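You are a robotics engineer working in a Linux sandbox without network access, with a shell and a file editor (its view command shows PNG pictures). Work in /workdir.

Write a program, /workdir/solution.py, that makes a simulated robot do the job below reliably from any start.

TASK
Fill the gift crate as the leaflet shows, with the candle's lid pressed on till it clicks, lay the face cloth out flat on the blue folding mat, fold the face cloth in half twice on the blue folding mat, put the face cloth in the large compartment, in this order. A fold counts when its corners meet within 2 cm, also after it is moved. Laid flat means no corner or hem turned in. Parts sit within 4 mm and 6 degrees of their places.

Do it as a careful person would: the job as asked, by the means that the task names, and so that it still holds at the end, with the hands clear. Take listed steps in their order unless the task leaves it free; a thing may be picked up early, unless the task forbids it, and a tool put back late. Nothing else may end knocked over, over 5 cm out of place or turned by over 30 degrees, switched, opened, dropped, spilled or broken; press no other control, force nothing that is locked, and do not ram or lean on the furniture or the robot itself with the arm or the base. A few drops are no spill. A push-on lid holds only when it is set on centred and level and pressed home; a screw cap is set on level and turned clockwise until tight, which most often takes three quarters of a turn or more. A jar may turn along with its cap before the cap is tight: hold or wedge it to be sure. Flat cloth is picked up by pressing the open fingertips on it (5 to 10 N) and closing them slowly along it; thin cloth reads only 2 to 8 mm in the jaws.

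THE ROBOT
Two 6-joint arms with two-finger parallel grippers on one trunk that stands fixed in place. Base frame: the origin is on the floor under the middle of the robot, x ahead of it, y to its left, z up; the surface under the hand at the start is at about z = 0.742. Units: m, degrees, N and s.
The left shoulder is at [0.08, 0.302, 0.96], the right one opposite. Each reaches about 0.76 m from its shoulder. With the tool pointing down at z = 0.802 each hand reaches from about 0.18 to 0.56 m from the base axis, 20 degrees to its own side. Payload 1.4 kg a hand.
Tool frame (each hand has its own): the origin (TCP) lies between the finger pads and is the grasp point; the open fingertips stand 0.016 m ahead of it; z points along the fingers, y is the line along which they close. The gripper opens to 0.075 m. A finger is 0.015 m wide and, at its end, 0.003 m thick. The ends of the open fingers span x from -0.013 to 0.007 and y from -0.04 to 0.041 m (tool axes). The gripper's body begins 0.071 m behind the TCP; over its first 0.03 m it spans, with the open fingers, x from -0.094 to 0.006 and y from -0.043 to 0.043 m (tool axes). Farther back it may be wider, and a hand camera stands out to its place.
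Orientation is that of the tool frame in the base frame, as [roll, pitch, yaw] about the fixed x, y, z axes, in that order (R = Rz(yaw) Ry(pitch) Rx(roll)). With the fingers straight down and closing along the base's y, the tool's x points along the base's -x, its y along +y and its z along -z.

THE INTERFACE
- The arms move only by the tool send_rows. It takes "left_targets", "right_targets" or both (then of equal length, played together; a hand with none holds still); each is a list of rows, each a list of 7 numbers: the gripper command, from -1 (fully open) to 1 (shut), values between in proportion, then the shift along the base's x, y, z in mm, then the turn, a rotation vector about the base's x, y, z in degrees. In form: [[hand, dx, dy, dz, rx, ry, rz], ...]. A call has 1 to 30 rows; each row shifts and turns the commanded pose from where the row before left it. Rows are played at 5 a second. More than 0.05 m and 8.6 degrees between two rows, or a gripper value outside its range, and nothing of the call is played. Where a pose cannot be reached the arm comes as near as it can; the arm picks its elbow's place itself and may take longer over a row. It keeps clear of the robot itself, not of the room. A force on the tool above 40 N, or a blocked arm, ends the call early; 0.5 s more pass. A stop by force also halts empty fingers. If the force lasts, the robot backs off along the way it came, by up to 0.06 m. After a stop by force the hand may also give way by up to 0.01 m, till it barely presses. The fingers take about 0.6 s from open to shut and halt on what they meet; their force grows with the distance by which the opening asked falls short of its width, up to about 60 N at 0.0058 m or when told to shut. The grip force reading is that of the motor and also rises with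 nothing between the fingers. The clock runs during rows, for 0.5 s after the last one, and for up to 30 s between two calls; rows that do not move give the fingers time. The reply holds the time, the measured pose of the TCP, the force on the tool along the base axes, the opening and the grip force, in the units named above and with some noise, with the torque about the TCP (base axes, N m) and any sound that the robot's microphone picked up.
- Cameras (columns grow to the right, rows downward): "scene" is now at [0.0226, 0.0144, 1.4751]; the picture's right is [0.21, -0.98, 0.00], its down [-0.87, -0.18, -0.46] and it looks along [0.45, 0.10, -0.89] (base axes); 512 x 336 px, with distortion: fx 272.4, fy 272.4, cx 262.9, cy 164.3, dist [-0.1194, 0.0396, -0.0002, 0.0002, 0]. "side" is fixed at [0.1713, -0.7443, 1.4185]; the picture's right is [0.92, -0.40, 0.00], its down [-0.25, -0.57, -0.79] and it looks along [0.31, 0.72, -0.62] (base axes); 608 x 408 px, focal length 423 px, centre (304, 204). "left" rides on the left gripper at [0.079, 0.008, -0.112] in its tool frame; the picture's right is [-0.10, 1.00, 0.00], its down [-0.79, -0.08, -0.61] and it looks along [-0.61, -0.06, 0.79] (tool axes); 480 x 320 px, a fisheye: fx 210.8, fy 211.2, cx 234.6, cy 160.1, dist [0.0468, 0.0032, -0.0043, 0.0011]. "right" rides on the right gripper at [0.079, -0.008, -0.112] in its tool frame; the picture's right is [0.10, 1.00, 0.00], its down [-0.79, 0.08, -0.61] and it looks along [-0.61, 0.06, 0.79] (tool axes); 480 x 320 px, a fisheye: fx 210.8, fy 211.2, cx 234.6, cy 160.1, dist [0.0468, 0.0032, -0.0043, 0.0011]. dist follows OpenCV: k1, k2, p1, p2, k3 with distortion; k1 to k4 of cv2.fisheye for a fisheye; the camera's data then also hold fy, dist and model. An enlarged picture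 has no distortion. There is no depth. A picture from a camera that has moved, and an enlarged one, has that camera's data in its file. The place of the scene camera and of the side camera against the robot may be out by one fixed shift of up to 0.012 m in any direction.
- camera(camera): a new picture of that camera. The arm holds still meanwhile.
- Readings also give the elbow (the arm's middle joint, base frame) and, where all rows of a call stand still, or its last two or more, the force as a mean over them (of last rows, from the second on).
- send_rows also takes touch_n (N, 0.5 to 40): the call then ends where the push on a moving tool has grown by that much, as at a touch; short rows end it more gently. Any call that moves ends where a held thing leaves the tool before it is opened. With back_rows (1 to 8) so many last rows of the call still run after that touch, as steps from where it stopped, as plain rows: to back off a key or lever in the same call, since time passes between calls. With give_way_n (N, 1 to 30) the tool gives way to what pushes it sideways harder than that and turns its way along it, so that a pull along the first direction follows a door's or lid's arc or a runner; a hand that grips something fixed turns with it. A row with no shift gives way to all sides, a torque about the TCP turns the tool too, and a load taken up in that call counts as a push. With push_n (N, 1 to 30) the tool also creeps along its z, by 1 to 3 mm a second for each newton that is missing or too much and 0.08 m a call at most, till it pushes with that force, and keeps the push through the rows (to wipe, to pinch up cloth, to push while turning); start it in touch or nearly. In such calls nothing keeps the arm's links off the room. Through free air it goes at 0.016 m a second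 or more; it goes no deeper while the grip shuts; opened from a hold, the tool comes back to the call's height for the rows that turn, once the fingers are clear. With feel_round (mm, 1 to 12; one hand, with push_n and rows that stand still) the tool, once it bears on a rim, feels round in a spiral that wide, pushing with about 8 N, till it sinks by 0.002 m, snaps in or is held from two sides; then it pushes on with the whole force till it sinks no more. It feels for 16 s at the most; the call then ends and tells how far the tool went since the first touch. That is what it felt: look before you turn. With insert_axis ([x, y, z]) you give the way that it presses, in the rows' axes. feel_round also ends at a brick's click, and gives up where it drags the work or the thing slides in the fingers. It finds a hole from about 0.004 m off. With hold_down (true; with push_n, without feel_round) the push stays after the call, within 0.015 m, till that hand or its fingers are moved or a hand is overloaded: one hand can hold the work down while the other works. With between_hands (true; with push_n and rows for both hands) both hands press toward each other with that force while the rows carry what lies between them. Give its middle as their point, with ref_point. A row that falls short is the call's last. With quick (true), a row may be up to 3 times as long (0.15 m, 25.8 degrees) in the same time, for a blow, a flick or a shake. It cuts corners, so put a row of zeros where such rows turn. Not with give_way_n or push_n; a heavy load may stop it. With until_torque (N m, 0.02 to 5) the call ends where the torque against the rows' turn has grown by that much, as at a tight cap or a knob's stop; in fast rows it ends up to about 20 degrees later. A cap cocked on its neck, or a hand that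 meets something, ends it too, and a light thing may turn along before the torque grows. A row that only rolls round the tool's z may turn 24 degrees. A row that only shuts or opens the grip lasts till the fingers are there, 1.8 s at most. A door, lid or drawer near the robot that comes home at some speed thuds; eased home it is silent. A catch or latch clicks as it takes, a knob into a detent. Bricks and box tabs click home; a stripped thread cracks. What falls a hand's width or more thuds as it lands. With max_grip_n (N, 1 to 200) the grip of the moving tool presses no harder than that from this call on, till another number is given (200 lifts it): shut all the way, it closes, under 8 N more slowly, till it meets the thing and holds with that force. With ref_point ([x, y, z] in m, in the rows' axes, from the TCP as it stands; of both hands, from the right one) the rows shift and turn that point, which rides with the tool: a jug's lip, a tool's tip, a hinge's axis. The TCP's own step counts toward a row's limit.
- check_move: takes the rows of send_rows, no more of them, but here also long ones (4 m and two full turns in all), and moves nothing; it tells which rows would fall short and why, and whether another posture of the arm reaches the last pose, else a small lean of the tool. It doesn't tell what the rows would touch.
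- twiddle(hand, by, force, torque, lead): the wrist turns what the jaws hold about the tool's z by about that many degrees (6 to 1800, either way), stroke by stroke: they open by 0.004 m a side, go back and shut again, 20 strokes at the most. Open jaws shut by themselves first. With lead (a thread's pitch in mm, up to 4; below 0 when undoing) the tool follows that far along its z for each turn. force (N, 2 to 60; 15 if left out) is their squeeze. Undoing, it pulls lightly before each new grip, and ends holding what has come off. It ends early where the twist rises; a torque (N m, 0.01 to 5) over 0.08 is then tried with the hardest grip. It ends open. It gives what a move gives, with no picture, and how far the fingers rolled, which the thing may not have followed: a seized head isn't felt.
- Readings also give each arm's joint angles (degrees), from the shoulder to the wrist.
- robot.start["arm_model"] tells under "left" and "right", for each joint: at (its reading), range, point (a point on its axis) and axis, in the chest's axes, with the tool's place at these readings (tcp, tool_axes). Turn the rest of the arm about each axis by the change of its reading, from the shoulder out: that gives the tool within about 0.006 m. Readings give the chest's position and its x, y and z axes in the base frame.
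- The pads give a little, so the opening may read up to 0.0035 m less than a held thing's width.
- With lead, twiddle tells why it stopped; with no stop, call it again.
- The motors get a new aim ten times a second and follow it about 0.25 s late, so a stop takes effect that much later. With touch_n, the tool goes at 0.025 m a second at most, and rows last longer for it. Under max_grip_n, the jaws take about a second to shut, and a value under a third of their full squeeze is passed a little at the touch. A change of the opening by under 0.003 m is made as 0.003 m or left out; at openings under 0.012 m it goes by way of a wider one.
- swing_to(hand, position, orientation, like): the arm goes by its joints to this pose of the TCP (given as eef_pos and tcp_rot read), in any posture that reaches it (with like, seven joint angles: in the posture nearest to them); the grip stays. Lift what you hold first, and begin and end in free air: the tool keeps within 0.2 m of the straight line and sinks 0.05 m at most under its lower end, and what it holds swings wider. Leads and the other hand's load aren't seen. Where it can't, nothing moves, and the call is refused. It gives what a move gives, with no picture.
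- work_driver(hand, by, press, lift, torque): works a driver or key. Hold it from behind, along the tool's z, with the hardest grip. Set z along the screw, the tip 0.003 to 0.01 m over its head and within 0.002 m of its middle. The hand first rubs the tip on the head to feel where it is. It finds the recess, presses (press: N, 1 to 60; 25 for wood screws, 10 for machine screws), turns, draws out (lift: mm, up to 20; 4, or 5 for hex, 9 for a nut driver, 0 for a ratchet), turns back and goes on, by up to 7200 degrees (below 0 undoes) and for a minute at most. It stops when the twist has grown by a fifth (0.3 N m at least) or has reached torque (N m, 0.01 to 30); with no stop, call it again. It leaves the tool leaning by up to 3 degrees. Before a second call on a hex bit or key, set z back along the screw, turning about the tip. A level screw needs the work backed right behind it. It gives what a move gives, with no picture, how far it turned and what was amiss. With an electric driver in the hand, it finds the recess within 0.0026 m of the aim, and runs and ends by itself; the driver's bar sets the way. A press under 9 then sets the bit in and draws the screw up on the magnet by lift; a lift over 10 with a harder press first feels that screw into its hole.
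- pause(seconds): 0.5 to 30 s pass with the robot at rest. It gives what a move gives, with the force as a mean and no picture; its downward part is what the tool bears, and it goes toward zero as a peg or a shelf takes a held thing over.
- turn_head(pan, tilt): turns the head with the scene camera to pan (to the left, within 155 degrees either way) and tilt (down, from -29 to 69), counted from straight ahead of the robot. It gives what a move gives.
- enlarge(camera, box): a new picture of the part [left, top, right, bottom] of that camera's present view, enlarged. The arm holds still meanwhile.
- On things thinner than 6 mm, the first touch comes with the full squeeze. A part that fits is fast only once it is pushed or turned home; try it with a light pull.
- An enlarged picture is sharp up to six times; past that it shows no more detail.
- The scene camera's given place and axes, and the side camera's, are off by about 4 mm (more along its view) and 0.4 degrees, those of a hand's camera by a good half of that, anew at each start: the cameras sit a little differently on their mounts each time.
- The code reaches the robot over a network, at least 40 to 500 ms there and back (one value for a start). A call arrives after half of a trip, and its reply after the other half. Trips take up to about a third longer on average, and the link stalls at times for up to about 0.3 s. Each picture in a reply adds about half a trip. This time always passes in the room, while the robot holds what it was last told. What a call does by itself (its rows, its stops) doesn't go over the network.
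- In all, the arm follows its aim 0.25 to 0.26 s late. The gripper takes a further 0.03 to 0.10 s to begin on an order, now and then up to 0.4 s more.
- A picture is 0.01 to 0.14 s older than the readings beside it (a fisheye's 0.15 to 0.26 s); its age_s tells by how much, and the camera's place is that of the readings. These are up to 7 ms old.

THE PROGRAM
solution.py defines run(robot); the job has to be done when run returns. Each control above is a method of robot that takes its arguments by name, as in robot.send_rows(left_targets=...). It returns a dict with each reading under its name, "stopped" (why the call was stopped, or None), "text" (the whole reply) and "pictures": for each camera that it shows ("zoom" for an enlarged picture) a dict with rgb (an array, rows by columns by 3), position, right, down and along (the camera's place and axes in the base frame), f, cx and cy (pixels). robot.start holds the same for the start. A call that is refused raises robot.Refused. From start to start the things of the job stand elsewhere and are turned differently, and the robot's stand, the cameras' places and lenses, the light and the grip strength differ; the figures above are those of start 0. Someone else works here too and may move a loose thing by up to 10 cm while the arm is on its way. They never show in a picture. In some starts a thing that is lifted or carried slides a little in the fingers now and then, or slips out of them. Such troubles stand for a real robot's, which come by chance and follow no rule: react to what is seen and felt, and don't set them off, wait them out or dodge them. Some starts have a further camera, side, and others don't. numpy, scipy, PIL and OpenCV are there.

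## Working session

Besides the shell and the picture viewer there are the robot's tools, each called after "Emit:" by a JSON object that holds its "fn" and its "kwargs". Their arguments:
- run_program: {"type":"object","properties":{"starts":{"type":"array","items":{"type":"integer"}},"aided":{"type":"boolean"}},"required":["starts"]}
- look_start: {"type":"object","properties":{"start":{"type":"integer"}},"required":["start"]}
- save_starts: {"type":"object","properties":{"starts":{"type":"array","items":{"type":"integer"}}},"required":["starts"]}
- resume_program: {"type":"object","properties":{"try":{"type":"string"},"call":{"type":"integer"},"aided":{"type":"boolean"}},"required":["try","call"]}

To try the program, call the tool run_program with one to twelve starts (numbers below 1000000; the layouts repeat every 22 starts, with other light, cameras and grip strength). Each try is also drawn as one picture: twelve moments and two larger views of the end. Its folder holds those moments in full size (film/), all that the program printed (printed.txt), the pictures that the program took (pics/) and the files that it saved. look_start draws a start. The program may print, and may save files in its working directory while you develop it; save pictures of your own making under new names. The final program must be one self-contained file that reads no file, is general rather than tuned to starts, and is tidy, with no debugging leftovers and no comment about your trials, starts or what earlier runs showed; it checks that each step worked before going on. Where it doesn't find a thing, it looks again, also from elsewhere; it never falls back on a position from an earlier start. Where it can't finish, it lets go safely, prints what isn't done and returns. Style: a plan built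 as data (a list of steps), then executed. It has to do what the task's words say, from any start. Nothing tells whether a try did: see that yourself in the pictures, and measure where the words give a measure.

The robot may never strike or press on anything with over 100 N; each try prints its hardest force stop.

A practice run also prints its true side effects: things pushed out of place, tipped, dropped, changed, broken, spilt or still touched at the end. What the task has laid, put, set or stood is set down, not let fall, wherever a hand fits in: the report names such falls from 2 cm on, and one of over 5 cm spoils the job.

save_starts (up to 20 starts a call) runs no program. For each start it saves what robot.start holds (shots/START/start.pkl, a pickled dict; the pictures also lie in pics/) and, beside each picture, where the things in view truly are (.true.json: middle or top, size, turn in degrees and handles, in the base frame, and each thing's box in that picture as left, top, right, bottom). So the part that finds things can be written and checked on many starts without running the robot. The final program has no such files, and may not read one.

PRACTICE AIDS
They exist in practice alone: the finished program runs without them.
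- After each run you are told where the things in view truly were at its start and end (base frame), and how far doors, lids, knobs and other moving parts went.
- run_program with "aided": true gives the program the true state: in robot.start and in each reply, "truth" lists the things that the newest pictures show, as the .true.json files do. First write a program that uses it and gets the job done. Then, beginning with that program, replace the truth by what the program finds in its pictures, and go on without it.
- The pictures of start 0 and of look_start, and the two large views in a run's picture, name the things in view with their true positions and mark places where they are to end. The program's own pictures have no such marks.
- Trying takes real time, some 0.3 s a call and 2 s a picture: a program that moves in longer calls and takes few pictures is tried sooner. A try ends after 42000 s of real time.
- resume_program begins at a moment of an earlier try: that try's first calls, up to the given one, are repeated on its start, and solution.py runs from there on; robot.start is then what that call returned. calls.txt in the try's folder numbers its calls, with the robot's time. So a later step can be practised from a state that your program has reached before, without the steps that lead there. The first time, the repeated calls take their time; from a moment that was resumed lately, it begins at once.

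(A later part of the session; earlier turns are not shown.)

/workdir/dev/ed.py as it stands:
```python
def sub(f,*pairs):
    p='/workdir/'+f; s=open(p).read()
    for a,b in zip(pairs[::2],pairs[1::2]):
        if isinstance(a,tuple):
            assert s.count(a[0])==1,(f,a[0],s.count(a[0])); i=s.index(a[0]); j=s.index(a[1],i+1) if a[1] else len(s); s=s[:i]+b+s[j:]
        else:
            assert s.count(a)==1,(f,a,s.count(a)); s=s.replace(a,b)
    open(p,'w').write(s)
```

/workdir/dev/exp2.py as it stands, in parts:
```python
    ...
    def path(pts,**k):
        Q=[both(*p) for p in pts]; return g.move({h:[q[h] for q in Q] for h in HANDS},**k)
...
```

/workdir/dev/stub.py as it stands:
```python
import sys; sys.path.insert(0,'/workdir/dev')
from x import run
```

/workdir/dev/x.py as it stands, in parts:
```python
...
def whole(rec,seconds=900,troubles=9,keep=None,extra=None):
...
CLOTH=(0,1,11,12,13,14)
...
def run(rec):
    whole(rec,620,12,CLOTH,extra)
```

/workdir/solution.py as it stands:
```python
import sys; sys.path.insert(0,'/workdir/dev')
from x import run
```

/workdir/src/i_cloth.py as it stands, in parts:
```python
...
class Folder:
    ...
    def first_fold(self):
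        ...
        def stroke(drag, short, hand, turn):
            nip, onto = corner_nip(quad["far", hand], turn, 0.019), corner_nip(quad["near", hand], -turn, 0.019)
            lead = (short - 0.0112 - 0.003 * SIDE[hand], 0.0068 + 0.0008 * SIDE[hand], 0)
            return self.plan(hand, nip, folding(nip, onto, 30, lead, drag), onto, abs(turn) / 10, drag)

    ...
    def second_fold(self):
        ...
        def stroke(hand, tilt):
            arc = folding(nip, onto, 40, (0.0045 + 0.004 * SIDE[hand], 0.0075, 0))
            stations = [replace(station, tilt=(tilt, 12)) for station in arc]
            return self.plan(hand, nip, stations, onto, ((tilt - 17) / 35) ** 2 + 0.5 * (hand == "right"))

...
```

```bash
cd /workdir && sed -n '/^@dataclass/,$p' src/e_plan.py | sed -n '/class Station/,$p'; cd dev; python3 stw.py 030 031 033 034 | cut -c1-150 | sort -k6,6 -t' ' | awk '{print}' | sort -t/ -k3,3n | head -60
```

```text
class Station:
    """A point of a stroke with cloth.

    It gives the place of the fingertips (the lower one's height), the bearing from the inner to the outer finger,
    how far the tips lean that way, by how many degrees these two may give, the width of the jaws,
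    and the hand's best tilt about the line between the fingers, with its leeway.
    """
    point: np.ndarray
    facing: float
    lean: float = 0.0
    give: tuple = (30, 30)
    width: float = 0.004
    tilt: tuple = (20, 35)


def plan_stroke(arm, stations, things):
    """The cost and the tool's poses of the way that keeps closest to the stations; the cost is infinite if there is none."""
    def turns(axis, angles):
        return np.array([about(axis, angle) for angle in angles])

    def clear(a, b):
        centres, radii, _ = HAND_BALLS[arm.hand]
        body, way = centres[:, 2] < -0.07, stack([a.toward(b, share) for share in np.linspace(0, 1, 9)])
        return gaps_to(things, way(centres[body]), radii[body]).min() > 0.007

    def follow(heading):
        total, poses, before = 0.0, [], None
        for station in stations:
            spans = [np.linspace(-give, give, 7 if give else 1) for give in station.give] + [np.arange(-20, 60, 7.5)]
            axes = (turns(UP, station.facing + spans[0])[:, None, None] @ turns(-EY, station.lean + spans[1])[:, None]
                    @ np.array([attitude(heading, tilt) for tilt in spans[2]])).reshape(-1, 3, 3)
            choices = np.stack(np.meshgrid(*spans, indexing="ij"), -1).reshape(-1, 3)
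            tools = Pose(station.point - axes @ TIP + np.abs(axes[:, 2, 1:2]) * station.width / 2 * UP, axes)
            costs = awkwardness(arm, tools, station.width, things, -0.006)
            costs += norm((choices - (0, 0, station.tilt[0])) / (25, 25, station.tilt[1])) ** 2
            costs += 0 if before is None else norm((choices - before) / 25) ** 2
            best = next((i for i in np.argsort(costs)[:40] if clear(poses[-1] if poses else tools[i].raised(0.07), tools[i])), None)
            if best is None or costs[best] == np.inf:
                return np.inf, poses
            total, before = total + costs[best], choices[best]
            poses.append(tools[best])
        return total / len(stations), poses

    return min(map(follow, (-90, 90)), key=lambda way: way[0])


def plan_way(arm, target, things):
    """Tool poses, a row apart, of the lowest way to the target that keeps the hand and its load clear."""
    def between(a, b, stride):
        q_a, q_b = arm.joints_for(a)[0], arm.joints_for(b)[0]
        middle = arm.pose_at((q_a + q_b) / 2)
        length = max(max(norm(end.p - middle.p), end.angle_to(middle) / 175) for end in (a, b))
        return [arm.pose_at(q) for q in np.linspace(q_a, q_b, int(2 * length / stride + 1.95))]

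    start, width = arm.aim, max(arm.opening, 0.06 * (arm.load is None))
    for lift in np.arange(0, 0.2, 0.015):
        a, b = (end.at_height(max(end.p[2], min(start.p[2], target.p[2]) + lift)) for end in (start, target))
        poses = stack(between(a, b, 0.015))
        gap = np.min(hand_clearance(arm, poses, width, things))
        if arm.load:
            points = poses(arm.held(arm.load.hull))
            gap = min(gap, gaps_to(things, points, 0.004).min(), points[..., 2].min() - MAT_Z)
        if gap > 0.014 and poses.p[:, 2].min() > MAT_Z + 0.025:
            break
    return [pose for ends in ((start, a), (a, b), (b, target)) for pose in between(*ends, 0.04)[1:]]
031_386 mat 0.42 -0.04 r 152/-14/9   132/0/17  o 8.7 yaw  12 >  3 was   7,  3  -2, 20  -9, 10  shift  -4,  3   3, -5   1, -8 z [ 7 13 16 20]
034_423 mat 0.39 -0.09 r 144/-14/9   134/0/17  o 9.6 yaw   3 > -2 was   5,  2  -4, 14  -7,  1  shift  -1,  0   2, -2  -3, -6 z [ 7 12 13 18]
030_357 mat 0.37 -0.09 r 145/-13/10  132/0/10  o 8.7 yaw   4 > -1 was   6,  2   2,  6  10, -3  shift   6,  7  12,  4   1,  1 z [ 7 13 19 28]
030_366 mat 0.43 -0.03 r 141/-13/17  132/0/17  o 8.7 yaw  -0 > -1 was  -1,  0   0,  7   4, -8  shift   5,  3   8, -2   3, -2 z [ 7 12 18 28]
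031_382 mat 0.42 0.08 r 151/-14/17  134/0/17  o 9.1 yaw   7 > -8 was  -1,  0   1,  1   2,-11  shift   8,  3  18,  1   4,  0 z [ 7 11 19 27]
034_426 mat 0.43 0.07 r 149/-14/17  134/0/17  o 9.7 yaw   8 > -6 was   2, -2   3,  5   6, -6  shift   4,  6  14,  2   4,  2 z [ 7 11 18 27]
034_430 mat 0.42 -0.04 r 142/-14/17  131/0/17  o 8.4 yaw  -3 >-12 was  -5,  2  -1,  4   9, -2  shift   7,  6   8,  6   3, -3 z [ 7 10 17 27]
030_361 mat 0.48 0.01 r 140/-13/25  133/0/17  o 9.0 yaw   2 >-14 was  -4,  1   0,  5   2,  1  shift   7,  8   8,  2   6,  3 z [ 7  9 17 31]
030_371 mat 0.48 -0.03 r 140/-13/25  131/-8/17 o 8.5 yaw   5 >-10 was   4,  7  -3,  1  -3, -2  shift   0,  6  -4,  3  -4,  3 z [ 7  9 19 29]
031_375 mat 0.48 -0.07 r 138/-14/25  132/-8/17 o 8.4 yaw   3 > -8 was   0,  1   0, -1   1, -8  shift  -4,  7  -5,  6 -13,  6 z [ 7  9 16 25]
031_381 mat 0.47 -0.03 r 137/-14/25  132/-8/17 o 8.8 yaw   1 > -9 was  -6, -1  -7,  3  -5,-10  shift  11,  9  10,  6   3,  6 z [ 7 10 16 28]
031_384 mat 0.48 -0.03 r 135/-14/25  132/-8/17 o 9.4 yaw   0 >-12 was   3,  2   1,  6  -4, -9  shift   3,  4   2,  6  -6, 10 z [ 7  7 15 29]
031_387 mat 0.53 -0.09 r 135/-14/25  130/-8/17 o 9.0 yaw   2 > -7 was   6,  8   5,  9  -1,  0  shift   3,  4   5,  4   0,  3 z [ 7  7 13 22]
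031_390 mat 0.47 -0.09 r 137/-14/25  132/-8/17 o 10.8 yaw   3 > -7 was  -2,  1  -6,  1   2, -9  shift   7,  2   6,  2  -2, -1 z [ 7 10 15 28]
031_392 mat 0.44 0.05 r 146/-14/25  134/0/17  o 8.1 yaw   1 >-16 was -10,  0  -5,  3   5, -8  shift  12,  9   7,  6  -4,  4 z [ 7 10 16 28]
031_395 mat 0.48 -0.03 r 143/-14/25  132/0/17  o 8.0 yaw   5 >-14 was -13, -1 -13,  1  -2, -7  shift   1,  9   7,  6  -4,  5 z [ 7  7 15 26]
034_431 mat 0.52 -0.08 r 136/-14/25  132/-8/25 o 8.4 yaw   2 >-11 was   7,  4   3,  0   1, -5  shift  -2,  6  -6,  4 -15,  6 z [ 7 11 22 29]
034_434 mat 0.47 -0.09 r 136/-14/25  132/-8/17 o 8.4 yaw  -2 >-18 was   5,  1   7,  2  10, -4  shift   3,  2   5,  2  -3,  3 z [ 7 17 23 27]
034_439 mat 0.47 -0.03 r 134/-14/25  132/0/17  o 10.1 yaw  -2 > -9 was  -9, -2  -4,  5  -1,-10  shift   1, 11   0,  8 -10,  7 z [ 7  7 14 24]
030_352 mat 0.38 0.06 r 143/-13/32  139/0/10  o 7.7 yaw  -1 > -3 was  -4,  0   2,  3   4,-11  shift  21, 44  15, 42  10, 41 z [ 7  7 13 22]
030_355 mat 0.43 0.11 r 148/-13/32  134/0/25  o 7.6 yaw   2 >-21 was   5,  0  10,  6   9, -6  shift   5,  9   6,  7  -3,  8 z [10 16 20 29]
030_356 mat 0.43 0.11 r 154/-13/32  134/0/25  o 7.8 yaw  10 >-15 was   2,  0   6,  4   8, -7  shift   3, 12   0, 11  -9,  9 z [ 7 11 20 28]
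030_372 mat 0.43 0.12 r 149/-13/32  134/0/25  o 9.0 yaw   4 >-19 was   3,  1   5,  3   6, -6  shift   7,  4   6,  3  -2,  2 z [ 7 10 17 28]
031_374 mat 0.37 0.06 r 142/-14/32  136/0/10  o 9.4 yaw  -1 >-18 was  -4, -3  -3,  0   2, -7  shift   6, 16   8,  8   0,  7 z [ 7 13 18 27]
031_389 mat 0.43 0.07 r 142/-14/32  134/0/17  o 9.1 yaw  -1 >-19 was   0,  0   0,  1  -1, -8  shift   6,  4   6,  0  -1,  2 z [ 7 11 18 28]
034_426 mat 0.43 0.07 r 144/-14/32  134/0/17  o 8.7 yaw   2 >  3 was   2,  5   8, 13  16,  7  shift  19, 58  15, 53   8, 48 z [11  7 12 22]
034_433 mat 0.43 0.07 r 145/-14/32  134/0/17  o 9.4 yaw   0 >-18 was   1,  0   6,  4  10, -8  shift   6,  7   3,  5  -4,  6 z [ 7  9 15 28]
034_435 mat 0.43 0.11 r 148/-14/32  134/0/25  o 8.0 yaw   4 >-20 was  -2,  0   8,  6   7, -9  shift  -4,  8  -5,  7 -17, 12 z [ 7  7 14 35]
031_391 mat 0.42 0.12 r 145/-14/39  134/0/25  o 9.2 yaw   2 >-20 was  -2,  0  -1,  0   2, -9  shift   6,  6   8,  5   2,  3 z [ 9 11 19 29]
030_363 mat 0.38 0.11 r 141/-13/40  139/0/17  o 7.2 yaw  -4 >-26 was   1, -1   7,  2   2, -8  shift   6,  7   3,  9  -7, 14 z [ 7 16 21 25]
```

```bash
cd /workdir && python3 - <<'EOF'
import sys; sys.path.insert(0,'dev')
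from ed import sub
sub('src/i_cloth.py','(short - 0.0112 - 0.003 * SIDE[hand], 0.0068','(short - 0.013 - 0.004 * SIDE[hand], 0.0068','(0.0045 + 0.004 * SIDE[hand], 0.0075, 0)','(0.003 + 0.004 * SIDE[hand], 0.0075, 0)')
sub('dev/x.py','    whole(rec,620,12,CLOTH,extra)','    whole(rec,1100,10)')
EOF
cd dev && (REC=1 GAP=1 timeout 500 python3 mockc.py 0 0 3 7 9 13 19 2>&1 | cut -c1-330); cat ../src/g_crate.py
```

```text
0.068 [[-0.14, 0.13, 0.36], [-0.1, -0.22, 0.36]]
0 [0.38  0.065] r 0.4 | l 2.1, r 4.3 | l 1.7 | l 1.6 | l 0.3, r 1.3 [8@-0.1 crate [6, -16, -55] -99/-5/25>-80/-14/17] | l 0.6, r 0.5 30s
0.018 [[-0.14, 0.14, 0.38], [-0.1, -0.22, 0.39]]
3 [0.43  0.115] r 0.5 | l 2.3, r 5.1 | l 1.8 | l 1.5 | l 0.2, r 2.6 [1@-0.1 crate [4, -12, -40] -51/-5/-12>-60/0/25] | l 0.7, r 0.6 30s
-0.006 [[-0.14, 0.14, 0.31], [-0.1, -0.22, 0.13]]
7 [ 0.48  -0.035] r 0.5 | l 4.7, r 3.6 | l 1.6 | r 1.5 | l 0.3, r 0.4 | l 0.7, r 0.6 27s
-0.006 [[-0.14, 0.14, 0.33], [-0.11, -0.24, 0.34]]
9 [0.48  0.015] r 0.4 | l 3.4, r 4.8 | l 1.6 | l 2.5 [3@0.0 crate [4, 12, -40] -177/0/40>-135/0/32] | l 0.3, r 0.5 | l 0.7, r 0.6 25s
-0.014 [[-0.14, 0.14, 0.29], [-0.15, -0.22, 0.11]]
13 [ 0.53  -0.085] r 0.5 | l 5.1, r 4.1 | l 1.7 | r 1.8 | l 0.4, r 0.4 | l 1.6, r 0.7 24s
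-0.006 [[-0.14, 0.14, 0.31], [-0.1, -0.22, 0.13]]
19 [ 0.48  -0.035] r 0.5 | l 4.7, r 3.6 | l 1.6 | r 1.5 | l 0.3, r 0.4 | l 0.7, r 0.6 29s


# ---------------------------------------------------------------- filling the crate

@dataclass
class Fit:
    """Where a part belongs in its host's frame, how deep its seat is, how the hand may be tilted, the way in,
    and the force in newtons that presses it home.

    Each point of the way says how far the part's low edge is ahead of the side of the mouth and how deep in it,
    in millimetres, and the part's slant and yaw in degrees. The low edge dips in short of that side and is pushed
    against it, which the soft wrist allows; then the part is brought level.
    """
    host: str
    place: Pose
    depth: float
    tilts: tuple
    way: tuple
    force: float = 8


FITS = {
    "divider": Fit("crate", level((0.066, 0, CRATE_FLOOR), 90), 0.040, (-20, 30),
                   ((-2, 6, 5, 0), (6, 7, 5, 0), (6, 9, 1.5, 0), (6, 10, -1, 0),
                    (6, 11, -1.5, 1.2), (6, 12, -2, -1.2), (3, 15, -1, 0))),
    "insert": Fit("crate", level((0.1022, 0, CRATE_FLOOR), -90), 0.040, (0, 45),
                  ((-4, 6, 5, 0), (4, 7, 5, 0), (4, 9, 1.5, 0), (3, 13, -1, 0))),
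    "lid": Fit("candle", Pose((0, 0, 0.0365)), 0.0075, (15, 35), ((-3, 3.5, -12, 0), (1, 4.5, -12, 0), (2, 4.5, -4, 0), (1, 5.5, 0, 0)), 28),
    **{name: Fit("insert", Pose((x / 1000, 0, 0.012)), 0.014, (30, 40),
                 ((-0.15 * radius, 3.5, 18, 0), (2, 5.5, 18, 0), (3, 5.5, 18, 0), (3, 8, 0, 0)), 28 if name == "candle" else 8)
       for name, (x, radius) in HOLES.items()}}

GRIP_FORCE = 40
CRATE_LEEWAY = 0.043


class Packer:
    """Puts the parts in their places. The right hand seats them; what it can't take as it lies goes by way of the mat."""

    def __init__(self, bench):
        self.bench, self.rig, self.parts = bench, bench.rig, bench.parts
        self.presses = self.slides = self.failures = 0
        self.crate_spot = self.carry = None

    def pack(self, name):
        part, trouble = self.parts[name], None
        self.crate_spot = self.crate_spot or self.parts["crate"].pose
        self.rig.snapped, self.presses, self.slides, self.failures = False, 0, 0, 0
        for _ in range(20):
            try:
                if trouble:
                    self.free_hands()
                    self.bench.find(self.parts["crate"])
                    self.bench.find(part, self.goal(part), mistrust=0.04 * min(self.failures - 1, 4))
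                trouble = None
                if not self.is_home(part):
                    self.advance(part)
                if self.is_home(part):
                    part.seated_in = self.parts[FITS[name].host]
                    if part.round:
                        part.pose = self.goal(part).at_height(part.pose.p[2])
                    return
            except Failed as failure:
                trouble, self.failures = failure, self.failures + 1
                print(f"{name}: {trouble}")
        raise trouble or Failed(f"the {name} does not sit in its place")

    def goal(self, part):
        fit = FITS[part.name]
        return self.parts[fit.host].pose @ fit.place

    def entering(self, part, goal, onward, ahead, dip, slant, yaw=0):
        """The part's pose at a point of its way into the goal."""
        fit = FITS[part.name]
        turn = about(UP, yaw) @ about(np.cross(UP, onward), slant)
        edge = onward * part.half[0] * np.sign(fit.way[0][2])
        return Pose(goal.p + (fit.depth - dip / 1000) * UP + ahead / 1000 * onward + edge - turn @ edge, turn @ goal.R)

    def entries(self, part, goal):
        """The part's poses right over the goal, ready to enter it with one or the other end first."""
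        ways = [self.parts["crate"].pose.R[:, 0]] * 2 if part.round else [goal.R[:, 0], -goal.R[:, 0]]
        return stack([self.entering(part, goal, onward, 0, -10, FITS[part.name].way[0][2]) for onward in ways])

    def is_home(self, part):
        off, top = self.goal(part).inv() @ part.pose, 2 * part.middle
        if part.name == "lid":
            return self.rig.snapped and norm(off.p) < 0.009
        turn = 0 if part.round else abs(wrap(off.yaw, 180 if part.name == "divider" else 360))
        return norm(off(top) - top) < 0.0045 and abs(off.p[2]) < 0.0035 and max(off.lean, turn) < 4

    def stages(self, part):
        """Poses on a free spot of the mat that both hands reach well."""
        mat, things = self.bench.mat, self.bench.things(part)
        spots = mat([(x, y, 0) for x in np.arange(-0.11, 0.1, 0.02) for y in np.arange(-0.1, 0.1, 0.02)])
        room = np.min([thing.distance(spots + 0.01 * UP) for thing in things], 0)
        spot = spots[np.argmin(norm(spots[:, :2] - (0.37, 0)) - 3 * np.minimum(room, 0.11))]
        poses = [level(spot, yaw) for yaw in ([0] if part.round else range(0, 360, 60))]
        if part.round and part.pose.lean > 45:
            poses += [part.resting(spot, pose.R) for pose in resting_poses(part, True)[::4]]
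        return poses

    def advance(self, part):
        """Takes the part one stretch toward its place, or first slides what is out of reach nearer."""
        bench, fit, crate = self.bench, FITS[part.name], self.parts["crate"]
        off = self.goal(part).inv() @ part.pose
        # the candle sits so tight that pulling it out again would take the insert along
        if part.round and norm(off.p[:2]) < 0.005 and off.p[2] < 0.7 * fit.depth and (self.presses < 2 or part.name == "candle"):
            self.press(part)
            return
        planner = Planner(part, bench.arms, bench.things(part), self.failures)
        if self.slide(crate, partial(self.cost_with_crate_at, part)) or self.slide(part, planner.cost_to_take):
            return
        goal = self.goal(part)
        carry = self.carry = planner.carry(goal, self.entries(part, goal), fit.tilts, self.stages(part))
        if carry is None:
            self.drag(part)
            return
        self.pick(part, carry)
        self.presses = self.failures = 0
        if carry.final:
            self.seat(carry.arm, self.parts[fit.host].pose.inv() @ carry.place)
        else:
            self.set_down(carry.arm, carry.place)

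    def cost_with_crate_at(self, part, pose):
        """How hard it is to seat the part with the crate at this pose. At full stretch a hand presses outward as well as down."""
        crate, arm = self.parts["crate"], self.bench.arms["right"]
        moved, candle = pose.p - self.crate_spot.p, pose @ FITS["insert"].place @ FITS["candle"].place
        if norm(moved) > CRATE_LEEWAY and pose is not crate.pose:
            return np.inf
        cost = pose.angle_to(crate.pose) / 3 + 200 * max(0, moved[1]) + 300 * max(0, norm((candle.p - arm.chain.base)[:2]) - 0.535)
        if part.name == "divider":
            goal = pose @ FITS[part.name].place
            cost += Planner(part, self.bench.arms, []).rate("right", goal, self.entries(part, goal))[0].min()
        return cost

    def approach(self, arm, part, grip, width):
        """Brings the hand over the grip and finds the part anew with the hand's own camera."""
        tool = part.pose @ grip
        centres, radii, _ = HAND_BALLS[arm.hand]
        rise = part.pose(part.hull)[:, 2].max() + 0.015 - (tool(centres)[:, 2] - radii).min()
        self.bench.hover(arm, tool.raised(max(rise, 0.03)), width)
        view = self.rig.look(arm.hand, part.pose(part.hull) if part.round else None, 0.02)
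        leeway = doubt(4, 4 if part.round else 2, 0.3, 2 * part.shows_yaw(part.pose))
        if not self.bench.accept(part, track(view, part, part.pose, leeway, self.bench.things())):
            raise Failed(f"the {part.name} is no longer where it was")
        tool = part.pose @ grip
        self.rig.guide(arm, [tool.raised(max(rise - 0.01, 0.02)), tool], ease=3)
        if norm(arm.pose.p - tool.p) > 0.007:
            raise Failed(f"the hand did not get to the {part.name}")

    def slide(self, part, cost_at):
        """Draws the part over the table with shut fingertips, if that brings it into easier reach."""
        mat = Part("mat", "mat", [box(*1000 * MAT_HALF, (-5, 0))], pose=self.bench.mat)
        plan = plan_slide(part, self.bench.arms, self.bench.things(part) + [mat], cost_at, 3 * max(0.3, 1 + self.slides - self.failures))
        if plan is None:
            return False
        self.slides += 1
        arm, tool, shift, end = plan
        self.approach(arm, part, part.pose.inv() @ tool, 0.0)
        tool, way, steps = arm.aim, unit(shift), np.arange(0.003, 0.03, 0.001)
        gaps = hand_clearance(arm, stack([tool.shifted((step - 0.003) * way) for step in steps]), 0, [part])[0]
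        bearing_down = tool.raised(-HOOKS[part.name][2])
        drawn = bearing_down.shifted(shift + steps[np.argmax(gaps <= 0)] * way)
        self.rig.guide(arm, [bearing_down, drawn], 0.03 if part.round else 0.07, rows=2)
        short, eased = np.clip((drawn.p - arm.pose.p) @ way, 0, 0.015), drawn.shifted(-0.006 * way)
        self.rig.guide(arm, [drawn.shifted(short * way)] * 2 + [eased, eased.at_height(tool.p[2] + 0.035)], 0.07, rows=2)
        start = part.pose
        self.bench.settle(part, end)
        self.bench.find(part, start)
        return True

    def drag(self, part):
        """Shuts the jaws on a fallen part, even askew, and drags it toward the free spot of the mat."""
        plan = part.round and plan_drag(part, self.bench.arms, self.bench.things(part), self.stages(part)[0].p)
        if not plan:
            raise Failed(f"there is no way to take the {part.name} as it lies")
        arm, width, tool, shift = plan
        self.approach(arm, part, part.pose.inv() @ tool, width)
        self.rig.grip({arm.hand: 0.0}, max_grip_n=GRIP_FORCE)
        self.rig.guide(arm, [arm.aim.raised(0.003), arm.aim.shifted(shift + 0.003 * UP)], 0.07, ease=2)
        self.rig.grip({arm.hand: width})
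        self.rig.guide(arm, arm.aim.raised(0.05))
        self.bench.settle(part, part.pose.shifted(shift))
        self.bench.find(part)

    def pick(self, part, carry):
        arm, hold = carry.arm, carry.hold
        self.approach(arm, part, carry.grip, hold.width + hold.spare)
        self.rig.grip({arm.hand: 0.0}, max_grip_n=GRIP_FORCE)
        if not max(hold.width - 0.008, 0.0015) < arm.opening < hold.width + 0.004:
            raise Failed(f"the jaws did not close on the {part.name}")
        # the jaws centre the part and turn it square to themselves
        slack = (part.pose @ carry.grip).twist_to(arm.pose) * (1, 0, 1, 0, 1, 0)
        arm.load, arm.held = part, carry.grip.nudged(slack).inv()

    def measure_load(self, arm, view, leeway, slack=0.8):
        """Finds how the load truly lies in the jaws. It can slide along the pads and turn about their normal."""
        part, axes = arm.load, arm.pose.R
        if arm.opening < 0.0015:
            raise Failed(f"the {part.name} has slipped out of the jaws")
        guess = arm.pose @ arm.held
        swing = np.r_[np.cross(axes[:, 1], guess(part.middle) - arm.pose.p), axes[:, 1]] * np.radians(1)
        freedoms = np.array([np.r_[axes[:, 0], 0, 0, 0] / 1000, np.r_[axes[:, 2], 0, 0, 0] / 1000, swing])
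        slack = doubt(slack, slack, 0.6 * slack, 0 if part.round else slack)
        near, far = (track(view, part, guess, freedoms.T @ np.diag(np.square(sizes)) @ freedoms + slack, self.bench.things())
                     for sizes in (np.multiply(leeway, (1, 1, 1.5)), np.minimum(np.multiply(leeway, (3, 3, 9)), 9)))
        sighting = far if far.quality > near.quality + 0.12 else near
        if sighting.quality > 0.4:
            arm.held = arm.pose.inv() @ sighting.pose
        part.pose = arm.pose @ arm.held

    def sight(self, arm, place, leeway, host=None):
        """Measures the load in the jaws, and the host under it. Returns whether the host is where it was."""
        part, things, found = arm.load, self.bench.things(), True
        hull = (arm.pose @ arm.held)(part.hull)
        around = place.p + np.array([(x, y, 0.012) for x in (-0.025, 0.025) for y in (-0.045, 0.045)])
        view = self.rig.look(arm.hand, np.r_[hull, around] if part.round else None, 0.01)
        edge_on = part.name == "divider"
        self.measure_load(arm, view, 0 if edge_on else leeway)
        if host:
            uncertainty = doubt(1.5 * leeway, 0.75 * leeway, 0.2, 0 if host.round else leeway / 2)
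            sighting = track(view, host, host.pose, uncertainty, things)
            if sighting.quality < SURE:
                farther = track(view, host, host.pose, uncertainty + doubt(5, 0, 2 * host.round, 0), things)
                sighting = farther if farther.quality > max(sighting.quality, LIKELY) + 0.12 else sighting
            found = sighting.quality > LIKELY
            if found:
                crate = self.parts["crate"]
                self.bench.settle(crate, crate.pose.shifted(sighting.pose.p - host.pose.p))
                self.bench.settle(host, sighting.pose)
        if edge_on:
            view = self.rig.look("scene", np.r_[hull, place(part.hull)], 0.04)
            if host and found:
                view.pose = host.pose @ track(view, host, host.pose, doubt(2, 0, 0, 0.5), things).pose.inv() @ view.pose
            self.measure_load(arm, view, max(leeway, 1.5), slack=0.3 if host else 1.5)
        return found

    def set_down(self, arm, place):
        self.bench.hover(arm, place.raised(0.02) @ arm.held.inv())
        self.sight(arm, place, 1.5)
        self.rig.guide(arm, [place.raised(height) @ arm.held.inv() for height in (0.012, -0.0005)], 0.05, ease=2)
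        self.let_go(arm)

    def let_go(self, arm):
        """Opens the jaws as far as there is room, and rises clear of what they held."""
        part, tool = arm.load, arm.pose
        part.pose, arm.load = tool @ arm.held, None
        widths = np.minimum(arm.opening + np.array([0.016, 0.012, 0.009, 0.006]), FULL_OPENING)
        things = self.bench.things() if part.holes else self.bench.things(part)
        room = hand_clearance(arm, stack([tool] * len(widths)), widths, things)[0]
        self.rig.grip({arm.hand: widths[np.argmax(np.minimum(room, 0.001))]})
        self.rig.guide(arm, tool.raised(part.pose(part.hull)[:, 2].max() + 0.01 - tool(TIP)[2]))

    def free_hands(self):
        """After a mishap: sets down what is still held, and lifts both hands clear."""
        self.rig.call("pause", seconds=0.5)
        for arm in self.bench.arms.values():
            if arm.load and arm.opening < 0.0015:
                arm.load.pose, arm.load = None, None
            if not arm.load and arm.width == 0:
                self.rig.grip({arm.hand: min(arm.opening + 0.012, FULL_OPENING)})
            if arm.pose.p[2] < 0.88:
                self.rig.move({arm.hand: arm.aim.raised(0.88 - arm.pose.p[2])}, 0.12)
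            self.rig.take_bearings(arm)
        for arm in self.bench.arms.values():
            if arm.load:
                spot = self.stages(arm.load)[0].p
                places = stack([arm.load.resting(spot, about(UP, yaw) @ self.carry.place.R) for yaw in range(0, 360, 10)])
                costs = awkwardness(arm, places @ arm.held.inv(), arm.opening + 0.016, self.bench.things(arm.load), 0.02)
                self.set_down(arm, places[costs.argmin()])

    def seat(self, arm, place):
        """Lines the load up by eye over its place in the host's frame, and works it in from a slant."""
        part, fit, rig = arm.load, FITS[arm.load.name], self.rig
        host, rear = self.parts[fit.host], self.parts["crate"].pose.R[:, 0]
        onward = rear if part.round else (host.pose @ place).R[:, 0] * (1 if arm.held.R[0, 0] > 0 else -1)
        back, _, slant, _ = fit.way[0]

        def tool(*point):
            return self.entering(part, host.pose @ place, onward, *point) @ arm.held.inv()

        def sunk():
            self.sight(arm, host.pose @ place, 1 if part.round else 2, None if host.round else host)
            off = (host.pose @ place).inv() @ part.pose
            high = off.p[2] + (0 if part.round else np.abs(off.R[2, :2]) @ part.half[:2])
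            return (fit.depth - high) * (norm(off.p[:2]) < 0.008)

        self.bench.hover(arm, tool(back, -18, slant))
        if not self.sight(arm, host.pose @ place, 2, host):
            raise Failed(f"the {host.name} is no longer where it was")
        for attempt in range(6):
            last = stack([tool(0, 1000 * fit.depth - 3, 0)])
            if arm.margin(last)[0] < 0.3 or np.min(hand_clearance(arm, last, arm.opening, self.bench.things(part))) < -0.0035:
                raise Failed(f"the {part.name} has shifted too far in the jaws")
            aside = 0.0004 * attempt * direction(137 * attempt)
            for _ in range(3):
                rig.guide(arm, tool(back, -5, slant).shifted(aside), 0.06, ease=3)
                rig.come_to_rest(arm)
                self.sight(arm, host.pose @ place, 0.7, host)
                if norm((part.pose.p - tool(back, -5, slant)(arm.held.p) - aside)[:2]) < 0.0015:
                    break
            rig.guide(arm, [tool(*point).shifted(aside) for point in fit.way], 0.04, rows=2, rest=1)
            if sunk() > (0.002 if host.round else 0.003):
                bias = (0.0005 * onward + 0.0012 * rear) * (not host.round)
                rig.guide(arm, tool(0, 1000 * fit.depth + 1.5, 0).shifted(bias), 0.05, ease=2)
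                if sunk() > max(fit.depth - 0.006, 0.003):
                    break
            rig.guide(arm, arm.aim.raised(tool(0, -10, 0).p[2] - arm.aim.p[2]), 0.08, ease=2)
            self.sight(arm, host.pose @ place, 2, host)
        else:
            raise Failed(f"the {part.name} did not go in")
        self.let_go(arm)
        if host.round:
            self.press(part)
        else:
            self.inspect(part)

    def press(self, part):
        """Presses on the part's top with shut fingertips, toward its high side."""
        arm = self.bench.arms["right"]
        top = part.pose(2 * part.middle) - 0.07 * at_height(part.pose.R[:, 2], 0)
        out = bearing(top - arm.chain.base)
        axes = [attitude(out, tilt, roll) for tilt in range(10, 41, 5) for roll in range(-90, 91, 30)]
        tools = stack([Pose(top - R @ TIP, R) for R in axes])
        things = self.bench.things(part, self.parts["candle"])
        tool = tools[np.argmin(awkwardness(arm, tools.raised(-0.008), 0, things, 0.03) + 20 * tools.R[:, 2, 2])]
        self.approach(arm, part, part.pose.inv() @ tool, 0.0)
        tool = arm.aim
        self.rig.play({arm.hand: []}, 12, push_n=FITS[part.name].force + min(2 * self.presses, 2), insert_axis=[0, 0, -1])
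        self.presses += 1
        self.rig.move({arm.hand: arm.aim.at_height(tool.p[2] + 0.05)}, 0.1)
        self.rig.take_bearings(arm)
        self.inspect(part)

    def review(self, part):
        """Finds how the part and all that it sits in truly lie; returns whether the part shows."""
        guesses, lean = [level(at_height(part.pose.p, TABLE_Z), part.pose.yaw)], 0
        if part.name in FITS:
            self.review(self.parts[FITS[part.name].host])
            goal = self.goal(part)
            guesses, lean = ([guesses[0].at_height(goal.p[2])], 0) if part.seated_in else ([goal, part.pose], 1.5)
        if part.round and part.seated_in:
            return True
        return self.bench.accept(part, self.bench.close_look(part, guesses, doubt(2.5, lean, lean, 0 if part.round else 1)))

    def inspect(self, part):
        self.bench.travel({})
        if not self.review(part):
            raise Failed(f"the {part.name} is not seen in its place")

    def confirm(self):
        """Checks that all that was packed still shows in its place."""
        crate, things = self.parts["crate"], self.bench.things()
        self.bench.find(crate)
        view = self.rig.look("scene", crate.pose(crate.hull), 0.035)
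        astray = [part.name for part in map(self.parts.get, FITS) if track(view, part, part.pose, doubt(1.5, 1.5, 1, 0), things).quality < 0.33]
        if astray:
            raise Failed("out of place: " + ", ".join(astray))
```

```bash
cd /workdir && cp -r src src_035 && cp dev/stub.py solution.py && cat dev/sum.sh
```

```text
# sum.sh RUN [pattern]: one-screen digest of a batch
for d in /workdir/runs/$1_start*; do echo "== ${d##*start}: $(grep -E "${2:-PRINT|  ! |SLIDE|HOME|QUIT|Traceback|Error}" $d/log.txt | sed -E 's/HOME ([a-z ]+) \[.*/+\1/; s/(SLIDE [a-z]+).*/\1/; s/; the commanded pose is now the measured one//; s/send_rows//; s/ +/ /g' | cut -c1-130 | tr '\n' ' ')"; done
```

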